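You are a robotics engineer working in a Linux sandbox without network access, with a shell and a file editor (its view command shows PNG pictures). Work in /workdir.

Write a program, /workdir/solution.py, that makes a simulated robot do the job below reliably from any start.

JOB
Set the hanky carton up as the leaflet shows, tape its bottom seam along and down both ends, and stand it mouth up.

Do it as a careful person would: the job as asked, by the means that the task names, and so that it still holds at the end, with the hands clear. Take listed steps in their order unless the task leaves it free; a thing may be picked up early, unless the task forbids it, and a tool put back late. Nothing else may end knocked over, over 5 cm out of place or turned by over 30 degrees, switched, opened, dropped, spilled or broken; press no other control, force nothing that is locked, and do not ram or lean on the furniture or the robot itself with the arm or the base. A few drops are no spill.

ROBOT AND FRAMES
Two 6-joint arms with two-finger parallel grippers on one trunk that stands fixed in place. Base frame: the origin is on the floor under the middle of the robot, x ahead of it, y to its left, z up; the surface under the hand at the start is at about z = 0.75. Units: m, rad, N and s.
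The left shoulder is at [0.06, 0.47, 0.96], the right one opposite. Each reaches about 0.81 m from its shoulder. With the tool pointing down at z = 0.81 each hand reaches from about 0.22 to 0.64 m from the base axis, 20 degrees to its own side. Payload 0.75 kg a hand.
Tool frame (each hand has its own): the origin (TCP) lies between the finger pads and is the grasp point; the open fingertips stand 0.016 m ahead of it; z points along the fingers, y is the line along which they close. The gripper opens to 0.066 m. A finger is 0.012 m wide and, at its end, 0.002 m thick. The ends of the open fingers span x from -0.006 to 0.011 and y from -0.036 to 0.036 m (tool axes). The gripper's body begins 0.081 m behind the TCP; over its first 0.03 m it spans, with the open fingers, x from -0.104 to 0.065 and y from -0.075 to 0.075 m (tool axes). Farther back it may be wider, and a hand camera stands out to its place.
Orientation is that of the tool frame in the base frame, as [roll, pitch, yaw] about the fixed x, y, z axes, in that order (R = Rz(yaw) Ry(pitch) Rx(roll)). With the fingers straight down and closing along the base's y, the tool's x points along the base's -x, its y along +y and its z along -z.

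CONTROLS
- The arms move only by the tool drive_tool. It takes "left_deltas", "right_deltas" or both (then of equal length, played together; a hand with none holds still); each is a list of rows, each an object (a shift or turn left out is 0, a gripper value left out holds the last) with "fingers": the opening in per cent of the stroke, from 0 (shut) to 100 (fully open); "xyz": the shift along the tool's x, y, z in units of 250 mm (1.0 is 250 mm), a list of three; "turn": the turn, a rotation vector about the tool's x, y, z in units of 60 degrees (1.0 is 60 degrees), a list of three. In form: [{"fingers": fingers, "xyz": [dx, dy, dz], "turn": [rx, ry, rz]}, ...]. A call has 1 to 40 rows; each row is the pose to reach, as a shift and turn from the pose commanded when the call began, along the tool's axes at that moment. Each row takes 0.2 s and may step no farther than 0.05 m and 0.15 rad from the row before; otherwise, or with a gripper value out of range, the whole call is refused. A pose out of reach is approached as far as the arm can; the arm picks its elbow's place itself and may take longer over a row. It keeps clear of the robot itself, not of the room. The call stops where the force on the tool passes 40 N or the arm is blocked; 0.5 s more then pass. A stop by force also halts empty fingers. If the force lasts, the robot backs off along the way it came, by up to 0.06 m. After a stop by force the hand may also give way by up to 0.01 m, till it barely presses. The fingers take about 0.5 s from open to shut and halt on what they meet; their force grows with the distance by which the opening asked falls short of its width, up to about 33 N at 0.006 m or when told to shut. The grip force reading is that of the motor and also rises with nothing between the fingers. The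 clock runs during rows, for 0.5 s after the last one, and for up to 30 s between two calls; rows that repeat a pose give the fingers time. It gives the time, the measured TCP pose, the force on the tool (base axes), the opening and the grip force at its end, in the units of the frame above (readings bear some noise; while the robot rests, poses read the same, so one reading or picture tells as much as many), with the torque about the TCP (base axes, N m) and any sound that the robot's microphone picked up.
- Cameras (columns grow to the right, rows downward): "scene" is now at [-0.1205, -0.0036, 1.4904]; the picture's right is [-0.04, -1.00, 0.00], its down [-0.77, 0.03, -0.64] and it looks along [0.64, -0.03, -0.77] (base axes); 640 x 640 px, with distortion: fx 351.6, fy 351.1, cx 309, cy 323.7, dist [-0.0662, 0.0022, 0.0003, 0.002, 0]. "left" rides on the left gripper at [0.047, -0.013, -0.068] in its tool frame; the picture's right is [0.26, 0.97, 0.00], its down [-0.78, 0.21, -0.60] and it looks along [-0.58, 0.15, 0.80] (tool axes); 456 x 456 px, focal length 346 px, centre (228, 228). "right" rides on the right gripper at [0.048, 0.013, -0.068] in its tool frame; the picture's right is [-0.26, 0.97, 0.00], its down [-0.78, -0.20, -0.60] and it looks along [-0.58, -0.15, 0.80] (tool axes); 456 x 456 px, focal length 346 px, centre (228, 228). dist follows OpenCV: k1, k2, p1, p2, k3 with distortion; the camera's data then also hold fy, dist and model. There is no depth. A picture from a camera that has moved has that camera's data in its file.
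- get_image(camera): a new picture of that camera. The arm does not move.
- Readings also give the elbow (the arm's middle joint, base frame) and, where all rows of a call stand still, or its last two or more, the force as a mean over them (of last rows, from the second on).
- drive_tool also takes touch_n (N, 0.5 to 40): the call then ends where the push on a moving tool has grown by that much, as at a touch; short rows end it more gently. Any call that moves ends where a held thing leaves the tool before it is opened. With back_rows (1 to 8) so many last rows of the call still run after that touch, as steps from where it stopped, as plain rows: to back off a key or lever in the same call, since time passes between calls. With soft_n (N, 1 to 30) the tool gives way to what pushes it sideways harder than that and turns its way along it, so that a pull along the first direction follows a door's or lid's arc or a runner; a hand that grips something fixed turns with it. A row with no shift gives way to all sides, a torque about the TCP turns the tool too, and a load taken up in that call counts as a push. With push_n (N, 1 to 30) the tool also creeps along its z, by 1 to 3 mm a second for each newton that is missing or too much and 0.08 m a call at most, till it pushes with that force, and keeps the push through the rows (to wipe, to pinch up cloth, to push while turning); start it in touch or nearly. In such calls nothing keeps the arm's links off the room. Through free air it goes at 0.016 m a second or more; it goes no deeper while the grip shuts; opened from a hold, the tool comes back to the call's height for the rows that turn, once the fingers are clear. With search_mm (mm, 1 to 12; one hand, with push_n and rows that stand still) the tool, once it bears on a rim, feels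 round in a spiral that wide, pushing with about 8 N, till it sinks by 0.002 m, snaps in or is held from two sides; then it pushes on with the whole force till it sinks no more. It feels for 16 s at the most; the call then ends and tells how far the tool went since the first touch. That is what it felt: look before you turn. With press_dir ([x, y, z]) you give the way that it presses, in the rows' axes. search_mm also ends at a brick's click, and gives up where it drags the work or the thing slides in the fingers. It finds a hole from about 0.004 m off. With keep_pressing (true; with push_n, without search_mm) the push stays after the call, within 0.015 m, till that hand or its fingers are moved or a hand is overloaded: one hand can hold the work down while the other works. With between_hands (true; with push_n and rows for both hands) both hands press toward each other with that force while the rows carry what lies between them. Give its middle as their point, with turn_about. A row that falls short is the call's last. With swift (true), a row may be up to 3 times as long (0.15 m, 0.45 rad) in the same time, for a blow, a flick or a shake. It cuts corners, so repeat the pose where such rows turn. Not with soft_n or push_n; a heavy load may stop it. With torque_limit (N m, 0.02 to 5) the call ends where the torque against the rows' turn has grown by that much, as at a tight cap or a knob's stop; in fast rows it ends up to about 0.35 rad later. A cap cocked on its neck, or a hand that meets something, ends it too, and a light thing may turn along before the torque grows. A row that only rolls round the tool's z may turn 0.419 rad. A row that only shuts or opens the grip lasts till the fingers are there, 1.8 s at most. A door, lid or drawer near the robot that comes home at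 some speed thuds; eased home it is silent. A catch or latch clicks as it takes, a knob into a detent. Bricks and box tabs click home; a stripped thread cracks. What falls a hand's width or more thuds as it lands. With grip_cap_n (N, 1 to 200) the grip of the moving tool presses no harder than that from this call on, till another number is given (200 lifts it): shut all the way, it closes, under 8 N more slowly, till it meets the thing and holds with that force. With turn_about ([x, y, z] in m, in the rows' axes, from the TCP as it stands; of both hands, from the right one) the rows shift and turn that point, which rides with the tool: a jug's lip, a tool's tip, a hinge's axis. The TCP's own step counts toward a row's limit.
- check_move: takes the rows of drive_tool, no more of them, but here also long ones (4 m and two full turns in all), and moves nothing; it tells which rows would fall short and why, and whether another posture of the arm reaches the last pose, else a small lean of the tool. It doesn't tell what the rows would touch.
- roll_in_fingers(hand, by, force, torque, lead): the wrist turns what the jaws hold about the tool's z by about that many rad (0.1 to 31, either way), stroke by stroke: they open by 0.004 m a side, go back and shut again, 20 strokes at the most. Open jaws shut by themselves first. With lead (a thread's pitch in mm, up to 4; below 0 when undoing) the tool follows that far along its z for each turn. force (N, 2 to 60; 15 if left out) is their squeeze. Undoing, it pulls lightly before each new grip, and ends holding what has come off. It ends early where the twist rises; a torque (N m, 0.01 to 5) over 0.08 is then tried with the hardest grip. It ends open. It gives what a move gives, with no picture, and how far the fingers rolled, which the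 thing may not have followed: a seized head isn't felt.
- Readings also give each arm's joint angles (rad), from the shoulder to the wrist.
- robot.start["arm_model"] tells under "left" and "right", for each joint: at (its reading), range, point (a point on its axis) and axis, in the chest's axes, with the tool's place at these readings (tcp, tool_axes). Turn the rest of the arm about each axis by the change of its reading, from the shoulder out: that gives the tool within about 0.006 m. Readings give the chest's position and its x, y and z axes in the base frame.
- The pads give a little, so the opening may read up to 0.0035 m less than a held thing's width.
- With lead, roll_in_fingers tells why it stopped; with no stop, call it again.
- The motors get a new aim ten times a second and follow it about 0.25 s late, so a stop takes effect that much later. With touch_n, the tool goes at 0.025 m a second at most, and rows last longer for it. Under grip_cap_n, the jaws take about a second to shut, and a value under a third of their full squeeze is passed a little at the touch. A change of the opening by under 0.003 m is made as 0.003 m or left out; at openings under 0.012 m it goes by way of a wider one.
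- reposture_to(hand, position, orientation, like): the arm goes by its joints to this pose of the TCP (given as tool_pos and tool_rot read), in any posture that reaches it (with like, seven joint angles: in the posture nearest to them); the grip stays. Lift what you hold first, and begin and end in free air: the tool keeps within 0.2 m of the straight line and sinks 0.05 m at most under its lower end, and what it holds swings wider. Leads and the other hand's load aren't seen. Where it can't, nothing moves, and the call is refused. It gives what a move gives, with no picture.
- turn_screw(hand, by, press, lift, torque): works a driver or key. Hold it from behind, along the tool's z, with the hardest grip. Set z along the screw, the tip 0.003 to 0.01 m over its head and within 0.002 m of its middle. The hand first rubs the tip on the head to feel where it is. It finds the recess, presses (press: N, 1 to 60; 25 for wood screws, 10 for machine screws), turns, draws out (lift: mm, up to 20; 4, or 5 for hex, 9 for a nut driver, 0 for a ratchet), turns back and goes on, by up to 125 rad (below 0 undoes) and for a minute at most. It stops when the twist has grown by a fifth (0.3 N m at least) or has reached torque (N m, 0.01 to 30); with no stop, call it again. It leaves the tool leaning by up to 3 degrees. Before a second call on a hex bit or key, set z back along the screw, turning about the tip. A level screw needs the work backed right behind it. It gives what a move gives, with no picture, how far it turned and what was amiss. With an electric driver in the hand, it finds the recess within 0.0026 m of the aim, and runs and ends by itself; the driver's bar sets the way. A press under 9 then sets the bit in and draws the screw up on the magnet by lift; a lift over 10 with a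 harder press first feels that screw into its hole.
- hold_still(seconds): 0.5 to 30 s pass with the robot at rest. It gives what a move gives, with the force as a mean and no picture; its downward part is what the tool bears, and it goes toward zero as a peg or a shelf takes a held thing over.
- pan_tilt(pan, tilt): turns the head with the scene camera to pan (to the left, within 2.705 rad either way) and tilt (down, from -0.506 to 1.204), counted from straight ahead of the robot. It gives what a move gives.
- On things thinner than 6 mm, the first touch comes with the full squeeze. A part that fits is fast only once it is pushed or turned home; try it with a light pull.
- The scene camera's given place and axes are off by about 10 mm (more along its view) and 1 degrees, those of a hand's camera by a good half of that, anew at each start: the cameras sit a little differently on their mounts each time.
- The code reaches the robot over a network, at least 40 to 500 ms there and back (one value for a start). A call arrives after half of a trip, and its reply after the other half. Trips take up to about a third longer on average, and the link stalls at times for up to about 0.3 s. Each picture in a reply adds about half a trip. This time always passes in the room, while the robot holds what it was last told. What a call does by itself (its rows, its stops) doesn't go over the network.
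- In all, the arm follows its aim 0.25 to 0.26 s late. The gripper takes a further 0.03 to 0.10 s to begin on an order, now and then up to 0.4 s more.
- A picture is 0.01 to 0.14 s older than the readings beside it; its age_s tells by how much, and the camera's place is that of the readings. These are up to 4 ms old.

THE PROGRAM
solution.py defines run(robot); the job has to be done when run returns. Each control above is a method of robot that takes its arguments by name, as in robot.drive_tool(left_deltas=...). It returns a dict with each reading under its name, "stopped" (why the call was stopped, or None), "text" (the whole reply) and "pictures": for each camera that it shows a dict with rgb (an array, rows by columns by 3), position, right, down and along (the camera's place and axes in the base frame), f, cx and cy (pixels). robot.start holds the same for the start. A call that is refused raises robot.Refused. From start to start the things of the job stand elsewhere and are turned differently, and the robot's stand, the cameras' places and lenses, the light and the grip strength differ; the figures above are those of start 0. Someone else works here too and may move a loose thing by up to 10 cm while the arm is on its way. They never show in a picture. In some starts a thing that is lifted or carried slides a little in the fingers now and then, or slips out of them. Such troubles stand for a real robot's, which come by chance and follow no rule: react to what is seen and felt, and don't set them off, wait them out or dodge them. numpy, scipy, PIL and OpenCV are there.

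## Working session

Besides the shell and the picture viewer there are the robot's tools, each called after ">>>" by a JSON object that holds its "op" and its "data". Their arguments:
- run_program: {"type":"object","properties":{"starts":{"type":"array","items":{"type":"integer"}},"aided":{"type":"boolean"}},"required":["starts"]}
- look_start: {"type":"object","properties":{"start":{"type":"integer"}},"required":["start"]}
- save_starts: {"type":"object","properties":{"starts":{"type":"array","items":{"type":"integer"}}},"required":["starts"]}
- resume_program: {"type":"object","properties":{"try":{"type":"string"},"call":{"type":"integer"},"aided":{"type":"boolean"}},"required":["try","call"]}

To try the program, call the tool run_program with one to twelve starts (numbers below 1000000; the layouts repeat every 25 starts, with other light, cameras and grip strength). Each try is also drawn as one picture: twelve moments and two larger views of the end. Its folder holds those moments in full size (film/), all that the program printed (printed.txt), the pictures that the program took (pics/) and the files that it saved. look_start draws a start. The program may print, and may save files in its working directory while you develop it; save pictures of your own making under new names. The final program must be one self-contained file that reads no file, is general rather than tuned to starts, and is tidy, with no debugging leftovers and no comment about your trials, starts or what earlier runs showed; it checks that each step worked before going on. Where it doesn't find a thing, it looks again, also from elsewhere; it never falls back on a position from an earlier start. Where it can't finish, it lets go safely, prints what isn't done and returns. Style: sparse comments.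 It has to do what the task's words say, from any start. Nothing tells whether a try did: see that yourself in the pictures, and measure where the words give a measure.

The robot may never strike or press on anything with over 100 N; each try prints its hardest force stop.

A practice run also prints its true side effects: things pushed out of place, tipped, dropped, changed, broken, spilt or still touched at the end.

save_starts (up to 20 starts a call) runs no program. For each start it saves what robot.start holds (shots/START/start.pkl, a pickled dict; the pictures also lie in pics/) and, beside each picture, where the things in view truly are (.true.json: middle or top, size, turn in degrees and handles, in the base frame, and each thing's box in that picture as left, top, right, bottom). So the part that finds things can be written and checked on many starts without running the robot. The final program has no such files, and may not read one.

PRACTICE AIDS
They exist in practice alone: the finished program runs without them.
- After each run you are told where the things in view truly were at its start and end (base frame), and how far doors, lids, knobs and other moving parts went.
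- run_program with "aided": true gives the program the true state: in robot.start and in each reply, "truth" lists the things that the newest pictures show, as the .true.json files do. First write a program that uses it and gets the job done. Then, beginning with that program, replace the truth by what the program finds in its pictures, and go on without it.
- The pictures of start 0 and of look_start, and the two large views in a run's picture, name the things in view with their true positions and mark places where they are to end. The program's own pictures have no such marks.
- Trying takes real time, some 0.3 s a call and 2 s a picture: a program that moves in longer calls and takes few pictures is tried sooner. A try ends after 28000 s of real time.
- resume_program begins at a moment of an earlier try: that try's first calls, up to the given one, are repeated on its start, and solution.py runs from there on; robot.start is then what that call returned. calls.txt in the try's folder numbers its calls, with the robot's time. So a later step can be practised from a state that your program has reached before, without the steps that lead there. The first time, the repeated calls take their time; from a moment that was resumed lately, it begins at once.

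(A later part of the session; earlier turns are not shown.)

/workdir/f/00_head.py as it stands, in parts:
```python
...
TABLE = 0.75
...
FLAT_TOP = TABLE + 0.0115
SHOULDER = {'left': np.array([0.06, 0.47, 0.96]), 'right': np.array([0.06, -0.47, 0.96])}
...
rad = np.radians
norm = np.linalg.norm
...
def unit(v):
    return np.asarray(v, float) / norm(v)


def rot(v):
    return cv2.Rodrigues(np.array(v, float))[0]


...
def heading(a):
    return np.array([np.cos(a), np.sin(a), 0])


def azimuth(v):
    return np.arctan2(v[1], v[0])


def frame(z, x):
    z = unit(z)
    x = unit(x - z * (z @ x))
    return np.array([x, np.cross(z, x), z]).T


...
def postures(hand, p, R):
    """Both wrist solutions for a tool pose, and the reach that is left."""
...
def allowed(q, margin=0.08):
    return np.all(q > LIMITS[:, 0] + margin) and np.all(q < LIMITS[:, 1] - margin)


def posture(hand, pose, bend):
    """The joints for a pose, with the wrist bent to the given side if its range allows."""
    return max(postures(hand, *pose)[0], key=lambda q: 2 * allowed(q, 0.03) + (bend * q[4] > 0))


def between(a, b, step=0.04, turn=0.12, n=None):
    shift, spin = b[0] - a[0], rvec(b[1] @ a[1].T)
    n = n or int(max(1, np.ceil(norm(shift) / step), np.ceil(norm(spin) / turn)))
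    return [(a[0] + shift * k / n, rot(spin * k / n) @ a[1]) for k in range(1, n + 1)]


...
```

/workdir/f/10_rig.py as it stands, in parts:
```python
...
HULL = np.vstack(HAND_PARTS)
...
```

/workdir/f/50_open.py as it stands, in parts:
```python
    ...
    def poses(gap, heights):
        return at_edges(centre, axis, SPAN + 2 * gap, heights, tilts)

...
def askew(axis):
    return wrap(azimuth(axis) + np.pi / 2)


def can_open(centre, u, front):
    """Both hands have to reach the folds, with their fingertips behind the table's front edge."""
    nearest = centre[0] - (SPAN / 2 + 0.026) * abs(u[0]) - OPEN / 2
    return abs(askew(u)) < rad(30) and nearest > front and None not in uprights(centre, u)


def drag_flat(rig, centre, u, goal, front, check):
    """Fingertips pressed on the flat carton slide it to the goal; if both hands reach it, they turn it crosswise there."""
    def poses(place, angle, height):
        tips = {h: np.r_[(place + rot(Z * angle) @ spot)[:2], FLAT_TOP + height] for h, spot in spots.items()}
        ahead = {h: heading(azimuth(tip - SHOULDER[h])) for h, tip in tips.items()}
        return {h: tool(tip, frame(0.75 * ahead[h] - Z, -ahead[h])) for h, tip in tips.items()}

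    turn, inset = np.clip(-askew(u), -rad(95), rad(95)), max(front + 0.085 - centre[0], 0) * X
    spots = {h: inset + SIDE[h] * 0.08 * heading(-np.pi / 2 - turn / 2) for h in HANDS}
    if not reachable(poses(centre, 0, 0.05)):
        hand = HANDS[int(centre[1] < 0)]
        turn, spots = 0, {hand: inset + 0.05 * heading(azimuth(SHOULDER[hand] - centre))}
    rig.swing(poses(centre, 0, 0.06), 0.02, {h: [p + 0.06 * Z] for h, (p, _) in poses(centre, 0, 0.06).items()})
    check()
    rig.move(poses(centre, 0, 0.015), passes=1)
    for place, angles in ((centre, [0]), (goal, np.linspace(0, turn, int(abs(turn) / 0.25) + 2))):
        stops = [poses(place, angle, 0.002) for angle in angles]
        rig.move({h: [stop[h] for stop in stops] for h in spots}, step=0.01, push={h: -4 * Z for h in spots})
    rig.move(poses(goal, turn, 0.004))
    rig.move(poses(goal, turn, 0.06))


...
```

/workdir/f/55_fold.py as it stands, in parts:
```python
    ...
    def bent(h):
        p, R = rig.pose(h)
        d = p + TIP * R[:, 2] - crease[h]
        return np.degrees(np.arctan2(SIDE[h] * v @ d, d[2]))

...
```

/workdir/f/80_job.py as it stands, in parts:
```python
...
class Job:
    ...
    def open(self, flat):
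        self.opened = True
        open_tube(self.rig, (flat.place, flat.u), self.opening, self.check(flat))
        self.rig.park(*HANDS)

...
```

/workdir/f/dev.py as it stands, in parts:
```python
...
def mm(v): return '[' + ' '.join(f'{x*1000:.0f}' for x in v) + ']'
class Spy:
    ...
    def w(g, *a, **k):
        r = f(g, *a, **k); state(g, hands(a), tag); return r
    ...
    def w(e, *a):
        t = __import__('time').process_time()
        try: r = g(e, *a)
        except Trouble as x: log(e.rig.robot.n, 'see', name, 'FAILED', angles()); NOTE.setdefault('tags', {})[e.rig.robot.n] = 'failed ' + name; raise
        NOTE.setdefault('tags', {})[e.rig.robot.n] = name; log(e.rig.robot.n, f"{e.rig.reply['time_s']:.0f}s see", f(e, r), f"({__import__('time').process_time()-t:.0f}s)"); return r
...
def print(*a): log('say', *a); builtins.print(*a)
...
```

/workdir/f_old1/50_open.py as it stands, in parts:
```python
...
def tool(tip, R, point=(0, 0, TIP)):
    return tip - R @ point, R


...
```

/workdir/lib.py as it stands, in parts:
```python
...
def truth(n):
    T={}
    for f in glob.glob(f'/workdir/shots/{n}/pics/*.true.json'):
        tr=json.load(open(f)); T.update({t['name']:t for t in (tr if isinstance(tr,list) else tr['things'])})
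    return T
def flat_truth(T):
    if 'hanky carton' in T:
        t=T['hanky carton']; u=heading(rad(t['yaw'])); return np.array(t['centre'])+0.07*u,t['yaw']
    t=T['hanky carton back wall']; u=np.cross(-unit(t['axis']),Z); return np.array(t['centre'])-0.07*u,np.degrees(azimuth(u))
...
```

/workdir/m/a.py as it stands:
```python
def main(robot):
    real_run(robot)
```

View /workdir/v/a.png

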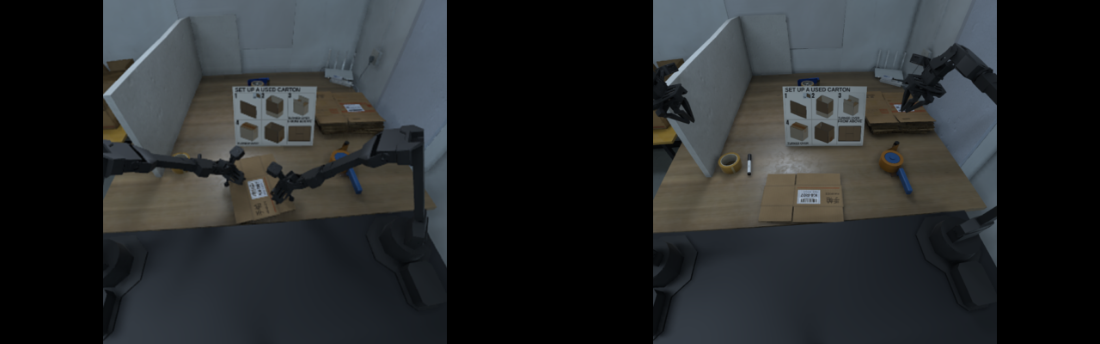

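```bash
cd /workdir && cat > t11.py <<'E'
from lib import *
import lib
rng=np.random.default_rng(1)
def edge_of(n):
    T=truth(n); return T
FL=[flat_truth(truth(n)) for n in range(25)]
ED=[.27,.22,.22,.27,.22,.32,.27,.22,.22,.27,.22,.27,.27,.32,.32,.32,.22,.32,.32,.27,.27,.22,.22,.27,.22]
class Fake:
    def __init__(s): s.w=[]
    def swing(s,g,*a,**k): s.w.append({h:[p] for h,p in g.items()})
    def move(s,ways,**k): s.w.append({h:(p if isinstance(p,list) else [p]) for h,p in ways.items()})
def rate(f):
    P={h:[p for w in f.w for p in w[h]] for h in f.w[0]}
    P={h:[v[0]]+[p for a,b in zip(v,v[1:]) for p in between(a,b,n=4)] for h,v in P.items()}
    j5=min(abs(posture(h,p,1)[4]) for h in P for p in P[h]); m=min(postures(h,*p)[1] for h in P for p in P[h])
    ok=all(allowed(posture(h,p,1)) and posture(h,p,1)[4]>0 for h in P for p in P[h])
    gap=9
    if len(P)==2:
        gap=min(norm((a[0]+HULL@a[1].T)[:,None]-(b[0]+HULL@b[1].T),axis=2).min() for a,b in zip(*P.values()))
    return j5,m,ok,gap
res=collections.Counter(); R=[]
for n in range(int(sys.argv[1])):
    c,yaw=FL[n%25]; e=ED[n%25]; c=np.r_[c[:2],TABLE]; spot=np.array([max(0.36,e+0.13),0,TABLE]); u=heading(rad(yaw))
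    if n>=25: c=c+heading(rng.uniform(0,7))*rng.uniform(0.03,0.1); u=heading(rad(yaw+rng.normal()*15)); c[0]=np.clip(c[0],e+0.06,e+0.26)
    seq=''; c0,u0=c,u
    for k in range(7):
        if can_open(c,u,e): seq+='O'; break
        f=Fake(); drag_flat(f,c,u,spot,e,lambda:0); r=rate(f); R.append(r)
        if r[0]<0.25 or r[1]<0.004 or not r[2] or r[3]<0.03: print('  bad',n,e,mm(c) if 0 else (c[:2]*1000).round(),round(np.degrees(azimuth(u))),len(f.w[0]),np.round(r,3))
        two=len(f.w[0])==2; seq+='2' if two else '1'
        c=spot+np.r_[rng.normal(size=2)*0.013,0]; u=rot(Z*(two*np.clip(-askew(u),-1.66,1.66)*rng.uniform(0.62,0.95)+rng.normal()*0.05))@u
    res[seq]+=1
print(res); R=np.array(R); print(R.min(0))
E
python3 t11.py 200 | tail -25
```

```text
  bad 165 0.32 [402.  39.] -17 2 [0.008 0.135 0.    0.08 ]
  bad 166 0.22 [ 357. -141.] -131 2 [0.01  0.108 0.    0.092]
  bad 167 0.32 [491. -26.] 73 2 [0.013 0.108 1.    0.068]
  bad 167 0.32 [460.  -9.] -16 2 [0.012 0.136 1.    0.078]
  bad 169 0.27 [ 520. -115.] -47 2 [0.004 0.066 0.    0.082]
  bad 170 0.27 [ 483. -106.] -120 2 [0.003 0.068 0.    0.086]
  bad 172 0.22 [405. 103.] -141 2 [0.007 0.146 0.    0.087]
  bad 176 0.22 [ 405. -183.] -57 2 [0.    0.075 0.    0.088]
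  bad 177 0.22 [480. -33.] -161 2 [0.003 0.095 0.    0.081]
  bad 178 0.27 [ 424. -152.] -44 2 [0.001 0.093 0.    0.082]
  bad 182 0.22 [468.  56.] 25 2 [0.001 0.07  0.    0.072]
  bad 183 0.22 [340. -15.] -119 2 [0.005 0.228 0.    0.092]
  bad 184 0.27 [476.  57.] -46 2 [0.    0.099 0.    0.092]
  bad 186 0.27 [ 409. -109.] -59 2 [0.002 0.135 0.    0.092]
  bad 188 0.32 [467. -98.] -32 2 [0.015 0.115 1.    0.078]
  bad 190 0.32 [441.  46.] -18 2 [0.012 0.112 0.    0.08 ]
  bad 190 0.32 [435.   8.] -62 2 [0.003 0.167 0.    0.092]
  bad 191 0.22 [443. -87.] -125 2 [0.002 0.105 0.    0.092]
  bad 192 0.32 [541.  67.] 90 1 [0.087 0.157 1.    9.   ]
  bad 192 0.32 [432.  -0.] 93 2 [0.    0.122 0.    0.072]
  bad 192 0.32 [452.  -6.] 175 2 [0.005 0.117 1.    0.072]
  bad 193 0.32 [ 469. -222.] -91 1 [0.015 0.17  0.    9.   ]
  bad 197 0.22 [480.  55.] -129 2 [0.009 0.137 0.    0.092]
Counter({'O': 105, '2O': 73, '22O': 9, '1O': 9, '222O': 2, '12O': 1, '122O': 1})
[0.    0.024 0.    0.065]
```

```bash
cd /workdir && python3 - <<'E'
s=open('f/50_open.py').read()
old=s[s.index("    def poses(place, angle, height):"):s.index("    turn, inset = np.clip")]
new='''    def poses(place, angle, height):
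        return {h: finger_on(h, np.r_[(place + rot(Z * angle) @ spot)[:2], FLAT_TOP + height]) for h, spot in spots.items()}

'''
s=s.replace(old,new)
s=s.replace('''def drag_flat(''','''def finger_on(hand, tip):
    """Fingers that lean the more the farther they reach, which keeps the wrist bent."""
    ahead = (tip - SHOULDER[hand]) * [1, 1, 0]
    return tool(tip, frame(np.interp(norm(ahead), (0.42, 0.6, 0.74), (0, 0.35, 1)) * unit(ahead) - Z, -X))


def drag_flat(''')
open('f/50_open.py','w').write(s)
E
python3 t11.py 300 | tail -25
```

```text
  bad 252 0.22 [456.  37.] 167 2 [0.727 0.078 1.    0.016]
  bad 254 0.22 [437. 117.] -126 2 [0.651 0.07  1.    0.027]
  bad 257 0.22 [465.  25.] -10 2 [0.618 0.068 1.    0.017]
  bad 260 0.22 [ 347. -133.] -55 2 [0.73  0.08  1.    0.028]
  bad 265 0.32 [479. -44.] -20 2 [0.729 0.076 1.    0.029]
  bad 267 0.32 [435. -25.] 109 2 [0.658 0.07  1.    0.029]
  bad 267 0.32 [457.  -1.] -173 2 [0.693 0.072 1.    0.029]
  bad 272 0.22 [350.   0.] -158 2 [0.74  0.115 1.    0.016]
  bad 273 0.27 [337. -61.] -44 2 [0.732 0.097 1.    0.025]
  bad 276 0.22 [ 474. -220.] -90 2 [0.465 0.019 0.    0.03 ]
  bad 277 0.22 [395. -85.] -164 2 [0.642 0.07  1.    0.016]
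  bad 282 0.22 [387. 123.] 23 2 [0.521 0.058 1.    0.016]
  bad 282 0.22 [343.  -8.] -42 2 [0.746 0.123 1.    0.016]
  bad 285 0.22 [311. -88.] -73 2 [0.738 0.113 1.    0.03 ]
  bad 290 0.32 [423.  18.] 1 2 [0.694 0.072 1.    0.029]
  bad 291 0.22 [ 470. -162.] -98 2 [0.469 0.046 1.    0.029]
  bad 292 0.32 [427. -79.] 80 2 [0.683 0.072 1.    0.029]
  bad 292 0.32 [471. -14.] 16 2 [0.659 0.07  1.    0.029]
  bad 294 0.27 [ 497. -200.] -83 2 [0.459 0.022 0.    0.035]
  bad 295 0.27 [ 366. -190.] -131 2 [0.498 0.054 1.    0.029]
  bad 296 0.22 [317. -97.] -65 2 [0.735 0.107 1.    0.03 ]
  bad 297 0.22 [372.  70.] -130 2 [0.735 0.107 1.    0.024]
  bad 299 0.22 [ 451. -134.] -47 2 [0.579 0.065 1.    0.021]
Counter({'O': 146, '2O': 127, '22O': 16, '1O': 6, '222O': 5})
[0.453 0.015 0.    0.016]
```

```bash
cd /workdir && sed -i 's/max(front + 0.085 - centre\[0\], 0)/max(front + 0.105 - centre[0], 0)/; s/SIDE\[h\] \* 0.08 \* heading(-np.pi \/ 2 - turn \/ 2)/SIDE[h] * 0.11 * heading(-np.pi \/ 2 - turn \/ 2)/; s/(0.42, 0.6, 0.74), (0, 0.35, 1)/(0.4, 0.6, 0.74), (0.05, 0.45, 1)/' f/50_open.py && python3 t11.py 400 | tail -25
```

```text
  bad 101 0.22 [ 439. -278.] -77 2 [0.432 0.019 0.    0.095]
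  bad 192 0.32 [541.  67.] 90 2 [0.445 0.026 0.    0.092]
  bad 268 0.32 [ 570. -161.] -94 2 [0.441 0.023 0.    0.108]
  bad 318 0.32 [ 525. -202.] -95 2 [0.439 0.022 0.    0.108]
  bad 353 0.27 [ 434. -269.] -73 2 [0.431 0.028 0.    0.101]
Counter({'O': 199, '2O': 172, '22O': 24, '222O': 5})
[0.426 0.019 0.    0.079]
```

```bash
cd /workdir && sed -i 's/if not reachable(poses(centre, 0, 0.05)):/if not reachable(poses(centre, 0, 0), 0.03):/' f/50_open.py && python3 t11.py 600 | tail -25; sed -n '/^def finger_on/,/^def open_tube/p' f/50_open.py | head -32
```

```text
Counter({'O': 302, '2O': 244, '22O': 34, '1O': 10, '222O': 8, '122O': 1, '12O': 1})
[0.426 0.03  1.    0.078]
def finger_on(hand, tip):
    """Fingers that lean the more the farther they reach, which keeps the wrist bent."""
    ahead = (tip - SHOULDER[hand]) * [1, 1, 0]
    return tool(tip, frame(np.interp(norm(ahead), (0.4, 0.6, 0.74), (0.05, 0.45, 1)) * unit(ahead) - Z, -X))


def drag_flat(rig, centre, u, goal, front, check):
    """Fingertips pressed on the flat carton slide it to the goal; if both hands reach it, they turn it crosswise there."""
    def poses(place, angle, height):
        return {h: finger_on(h, np.r_[(place + rot(Z * angle) @ spot)[:2], FLAT_TOP + height]) for h, spot in spots.items()}

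    turn, inset = np.clip(-askew(u), -rad(95), rad(95)), max(front + 0.105 - centre[0], 0) * X
    spots = {h: inset + SIDE[h] * 0.11 * heading(-np.pi / 2 - turn / 2) for h in HANDS}
    if not reachable(poses(centre, 0, 0), 0.03):
        hand = HANDS[int(centre[1] < 0)]
        turn, spots = 0, {hand: inset + 0.05 * heading(azimuth(SHOULDER[hand] - centre))}
    rig.swing(poses(centre, 0, 0.06), 0.02, {h: [p + 0.06 * Z] for h, (p, _) in poses(centre, 0, 0.06).items()})
    check()
    rig.move(poses(centre, 0, 0.015), passes=1)
    for place, angles in ((centre, [0]), (goal, np.linspace(0, turn, int(abs(turn) / 0.25) + 2))):
        stops = [poses(place, angle, 0.002) for angle in angles]
        rig.move({h: [stop[h] for stop in stops] for h in spots}, step=0.01, push={h: -4 * Z for h in spots})
    rig.move(poses(goal, turn, 0.004))
    rig.move(poses(goal, turn, 0.06))


def open_tube(rig, old, new, check):
```

```bash
cd /workdir && cat f/55_fold.py f/70_flip.py; cat m/g.py | head -40
```

```text
# ---------------------------------------------------------------- standing it up and folding

def on_flap(centre, u, back=0):
    v = np.cross(Z, u)
    R = frame(v * np.cos(rad(38)) - u * np.sin(rad(38)), u)
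    return centre - (HIGH / 2 + FLAP - 0.022) * v + 0.03 * u + (SHORT / 2 + 0.0015 + back / 4) * Z - back * R[:, 2], R


def stand_up(rig, centre, u, place, along, check):
    """Pinches the lying tube's upper bottom flap and stands the tube on its top flaps."""
    (p, R), before, v = on_flap(centre, u), on_flap(centre, u, 0.06), np.cross(Z, u)
    if not reachable({'right': before}, 0.004, 0):
        raise Trouble('the lying carton is out of reach')
    rig.swing({'right': before}, 0.05, {'right': [before[0] + 0.06 * u - 0.02 * v + 0.1 * Z]}, -1)
    check()
    reach = p - centre
    rig.move({'right': (p, R)}, step=0.02, passes=1)
    rig.grip('right', 0)
    rig.move({'right': (p + 0.05 * Z, R)})
    turn = np.array([along, -Z, np.cross(Z, along)]).T @ np.array([u, v, Z])
    end = place + (HIGH / 2 + FLAP) * Z + turn @ reach
    R = rot(along * rad(-4)) @ turn @ R
    end = end + 0.004 * np.cross(Z, along)
    high = (end + 0.04 * Z, R)
    rig.swing({'right': high}, via={'right': [p + 0.13 * Z, (p + end) / 2 + 0.11 * Z]})
    rig.move({'right': (end + 0.015 * Z, R)})
    rig.move({'right': (end, R)}, step=0.008)


def on_short(hand, place, u, angle, r):
    """The point of a short flap that is bent by angle, r from its crease."""
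    out = SIDE[hand] * u
    return place + out * (LONG / 2 + 0.003 - r * np.sin(rad(angle))) + Z * (FLAP + HIGH - 0.003 + r * np.cos(rad(angle)))


def fold_short(rig, hand, place, u, width, asides):
    """Bends a short flap in with the farther fingertip, which keeps the given distances from the flap's middle."""
    out, v, other = SIDE[hand] * u, np.cross(Z, u), HANDS[hand == 'left']

    def pose(angle, lean, yaw, r, aside):
        R = frame(v * np.sin(rad(yaw)) - out * np.cos(rad(yaw)) - Z * np.tan(rad(lean)), -Z)
        return tool(on_short(hand, place, u, angle, r) + aside * v, R, (0.004, -SIDE[hand] * width / 2, TIP))

    start = pose(-40, 30, 24, 0.066, asides[0])
    rig.swing({hand: start}, width, {hand: [start[0] + 0.02 * out + 0.08 * Z]})
    rig.move({hand: pose(-9, 30, 24, 0.055, asides[0])}, passes=1)
    rig.move({hand: pose(-3, 30, 24, 0.055, asides[1])}, step=0.008)
    for (angle, *rest, force), aside in zip(((10, 30, 24, 0.055, 3), (28, 32, 24, 0.054, 4), (50, 36, 22, 0.052, 4),
                                             (80, 44, 16, 0.048, 3), (108, 50, 6, 0.042, 0)), asides[2:]):
        normal = -out * np.cos(rad(angle)) - Z * np.sin(rad(angle))
        rig.move({hand: pose(angle, *rest, aside), other: rig.aim[other]}, step=0.01,
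                 push={hand: force * normal, other: force * out * np.cos(rad(angle))})
    rig.move({hand: [pose(70, 50, 6, 0.05, aside), pose(15, 50, 6, 0.1, aside)]}, step=0.025)


def fold_first(rig, place, u):
    """The nearer finger runs outside the front flap and keeps the tube from shearing."""
    fold_short(rig, 'left', place, u, 0.058, (-0.036, -0.017, -0.014, -0.014, -0.015, -0.018, -0.022))


def fold_second(rig, place, u):
    """Pushes close to the wall that the other hand holds, where the push shears the tube least."""
    fold_short(rig, 'right', place, u, 0, (0.053, 0.053, 0.053, 0.051, 0.043, 0.03, 0.018))


def crease_shorts(rig, place, u, check):
    """Bends both short flaps far in and holds them there, so that they spring back no farther than level."""
    v = np.cross(Z, u)

    def poses(angle, r, lean=0):
        return {h: tool(on_short(h, place, u, angle, r) + 0.01 * v, frame(-Z - SIDE[h] * u * np.tan(rad(lean)), -v)) for h in HANDS}

    rig.swing(poses(10, 0.085, 25), 0)
    check()
    rig.move(poses(35, 0.058, 15), passes=1)
    for k in ((70, 0.05, 5), (105, 0.04), (130, 0.034)):
        rig.move(poses(*k), step=0.012)
    for k, force in (((145, 0.03), 2), ((152, 0.029), 5)):
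        rig.move(poses(*k), step=0.006, push={h: SIDE[h] * force * u for h in HANDS})
    rig.wait(2.5)
    rig.move(poses(125, 0.032), step=0.01)
    rig.move({h: [poses(70, 0.045, 7)[h], poses(25, 0.09, 20)[h]] for h in HANDS}, step=0.02)


def pinch(rig, hand, p, R, check):
    rig.swing({hand: (p + 0.015 * Z - 0.045 * R[:, 2], R)}, 0.05)
    check()
    rig.move({hand: (p, R)}, step=0.02, passes=1)
    rig.grip(hand, 0)


def hold_short(rig, hand, place, u, check):
    v = np.cross(Z, u)
    pinch(rig, hand, on_short(hand, place, u, 0, 0.05) - 0.01 * v, frame(0.25 * v - Z, -v), check)


def hold_back(rig, hand, place, u, check):
    R = rot(u * rad(-4)) @ frame(-Z * np.cos(rad(43)) - SIDE[hand] * u * np.sin(rad(43)), SIDE[hand] * u)
    pinch(rig, hand, place + SIDE[hand] * 0.04 * u + (SHORT / 2 + 0.005) * np.cross(Z, u) + (2 * FLAP + HIGH - 0.022) * Z, R, check)


def let_go(rig, hand, u):
    rig.grip(hand, 0.03)
    rig.relax(hand)
    rig.move({hand: [rig.by(hand, 0.01 * Z - 0.045 * rig.aim[hand][1][:, 2]), rig.by(hand, 0.07 * Z + SIDE[hand] * 0.1 * u)]})


def carry(rig, hand, old, new):
    """Slides the pinched carton from one stand to another; a stand is its middle and its long axis."""
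    p, R = rig.aim[hand]
    turn = rot(Z * wrap(azimuth(new[1]) - azimuth(old[1])))
    end = (new[0] + turn @ (p - old[0]), turn @ R)
    rig.move({hand: [(p + 0.008 * Z, R), (end[0] + 0.008 * Z, end[1]), end]}, step=0.015, passes=1)


def fold_long(rig, place, u, check):
    """Pushes both long flaps down, each always square to its face and harder where it sticks."""
    v = np.cross(Z, u)
    ahead = {'left': unit(u - 0.4 * v), 'right': unit(v - u)}
    crease = {h: place - SIDE[h] * v * (SHORT / 2 + 0.011) + Z * (FLAP + HIGH + 0.002) for h in HANDS}

    def ray(h, angle):
        return Z * np.cos(rad(angle)) + SIDE[h] * v * np.sin(rad(angle))

    def pose(h, angle, r, lead=0, back=0):
        tip = crease[h] + r * ray(h, angle) + lead * ray(h, angle + 90) - back * ahead[h]
        return tool(tip, frame(ahead[h] * np.cos(rad(50)) - Z * np.sin(rad(50)), -Z))

    def bent(h):
        p, R = rig.pose(h)
        d = p + TIP * R[:, 2] - crease[h]
        return np.degrees(np.arctan2(SIDE[h] * v @ d, d[2]))

    rig.swing({h: pose(h, -18, 0.11, back=0.03) for h in HANDS}, 0.012)
    check()
    rig.move({h: pose(h, -25, 0.058) for h in HANDS}, passes=1)
    rig.move({h: pose(h, 0, 0.056) for h in HANDS}, step=0.01, push={h: 3 * ray(h, 90) for h in HANDS})
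    angles, force = {h: bent(h) for h in HANDS}, {h: 4 for h in HANDS}
    while min(angles.values()) < 76 and max(force.values()) < 11:
        rig.move({h: pose(h, min(a, 76) + 4, 0.055 - 0.00008 * a, 0.011) for h, a in angles.items()}, step=0.008,
                 push={h: force[h] * ray(h, a + 90) for h, a in angles.items()})
        for h in HANDS:
            force[h] += 2 * (angles[h] < 76 and bent(h) < angles[h] + 5)
            angles[h] = bent(h)
    rig.move({h: [pose(h, a - 45, 0.05), pose(h, a - 70, 0.09, back=0.04)] for h, a in angles.items()}, step=0.02)
    if min(angles.values()) < 76:
        raise Trouble('the long flaps jam on the short ones')


# ---------------------------------------------------------------- turning it over

CORNER_HEIGHT = FLAP + 0.042


def at_corners(middle, axis, height, spin=0, gap=0):
    """The open fingers of both hands astride two opposite upright edges."""
    tilt, poses = rad(27) * np.cos(spin), {}
    for h in HANDS:
        R = rot(axis * spin) @ frame(-SIDE[h] * axis * np.cos(tilt) - Z * np.sin(tilt), -Z)
        poses[h] = tool(middle + height * Z + SIDE[h] * (0.1035 + gap) * axis, R)
    return poses


def diagonal(u):
    return rot(-Z * rad(26)) @ u


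def beside_corners(rig, place, u):
    poses = at_corners(place, diagonal(u), CORNER_HEIGHT, 0, 0.06)
    if not reachable(poses, 0.004, 0):
        raise Trouble("the carton's corners are out of reach")
    rig.swing(poses, OPEN, {h: [poses[h][0] + 0.14 * Z] for h in HANDS}, -1)


def lift_box(rig, old, new, over):
    """Takes the carton between both hands to a new stand of its diagonal; on the way it may be rolled over about it."""
    def bring(middle, axis, height, spin=0, force=6, **options):
        rig.move(at_corners(middle, axis, height, spin), push={h: -SIDE[h] * force * axis for h in HANDS}, **options)

    spin, low = (np.pi, LID - TABLE - CORNER_HEIGHT) if over else (0, CORNER_HEIGHT)
    rig.move(at_corners(*old, CORNER_HEIGHT, 0, 0.012), step=0.015, passes=1)
    for force in (3, 6):
        bring(*old, CORNER_HEIGHT, 0, force, step=0.004)
    bring(*old, CORNER_HEIGHT + 0.02, step=0.005)
    for stand, height in zip(stands(old, new, 2), (0.15, 0.17) if over else (0.132, 0.132)):
        bring(*stand, height, step=0.012)
    for angle in np.linspace(0, spin, 1 + 6 * over)[1:]:
        bring(*new, 0.17, angle)
    bring(*new, low + 0.015, spin, step=0.015)
    bring(*new, low - 0.004, spin, step=0.004)
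    bring(*new, low - 0.004, spin, 0)
    for up, gap, step in ((0.012, 0.025, 0.01), (0.06, 0.05, 0.02), (0.17, 0.08, 0.04)):
        rig.move(at_corners(*new, low + up, spin, gap), step=step)
    rig.park(*HANDS)
def main(robot):
    rig=Rig(robot); rig.calibrate(); j=Job(rig); JOB[:]=[j]
    rig.look('scene'); home=true_gun(); j.home=j.rest=home
    for k in range(4):
        try:
            rig.look('scene'); t=TRUTH['blue tape gun']; log('say cycle',k,mm(t['centre']),t['yaw'],t['tilt'])
            if t['tilt']>10: break
            pose=true_gun(); over_gun(rig,*pose); take_gun(rig,*pose); log('say grip',rig.reply['right_gripper_force'])
            rig.move({'right': rig.by('right', 0.14 * Z)}, step=0.02); true_held(rig)
            p=on_seam(*j.taping, HELD, -END - 0.03, 0.03, -35)
            rig.swing({'right': p}, via={'right': [p[0] + 0.04 * j.taping[1] - 0.03 * np.cross(Z, j.taping[1])]}); true_held(rig)
            rig.wait(8); true_held(rig)
            over_gun(rig,*home); true_held(rig); lay_gun(rig,*home)
        except Trouble as e:
            log('say trouble',e); j.recover()
    rig.look('scene'); t=TRUTH['blue tape gun']; log('say end',mm(t['centre']),t['yaw'],t['tilt'])
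```

```bash
cd /workdir && cat build.py | head -20; cat R | head; python3 build.py m/a.py
```

```text
import sys,glob,pickle,py_compile
# build.py main.py [try call]
src=''.join(open(f).read() for f in sorted(glob.glob('f/[0-8]*.py')))
res=None
if len(sys.argv)>2:
    res=(int(sys.argv[3]),pickle.load(open(glob.glob(f'runs/{sys.argv[2]}*')[0]+'/snap.pkl','rb'))[int(sys.argv[3])])
open('solution.py','w').write(src+f'\nRESUME={res!r}\n'+open('f/dev.py').read()+'\n'+open(sys.argv[1]).read()); py_compile.compile('solution.py',doraise=True)
#!/bin/bash
# R run : one-glance report
for d in /workdir/runs/$1*; do echo "== $(basename $d): $(grep '^say step' $d/log.txt | cut -c10- | sed 's/fold_//; s/_seam//' | tr '\n' ' ') $(grep -o 'held \[.*\]' $d/log.txt | tr -s ' ' | tr '\n' ' ')"; grep -E '!!|ENDED|^say [LN]|FAILED' $d/log.txt | grep -v 'heard: \(rip[, ]*\)*\(snap\)\?$\|deck' | cut -c1-${2:-130} | head -${3:-12}; grep 'say contrast' $d/log.txt | awk 'NF<9' | cut -c14- | tr '\n' ' '; echo; grep -A22 Traceback $d/printed.txt; done
```

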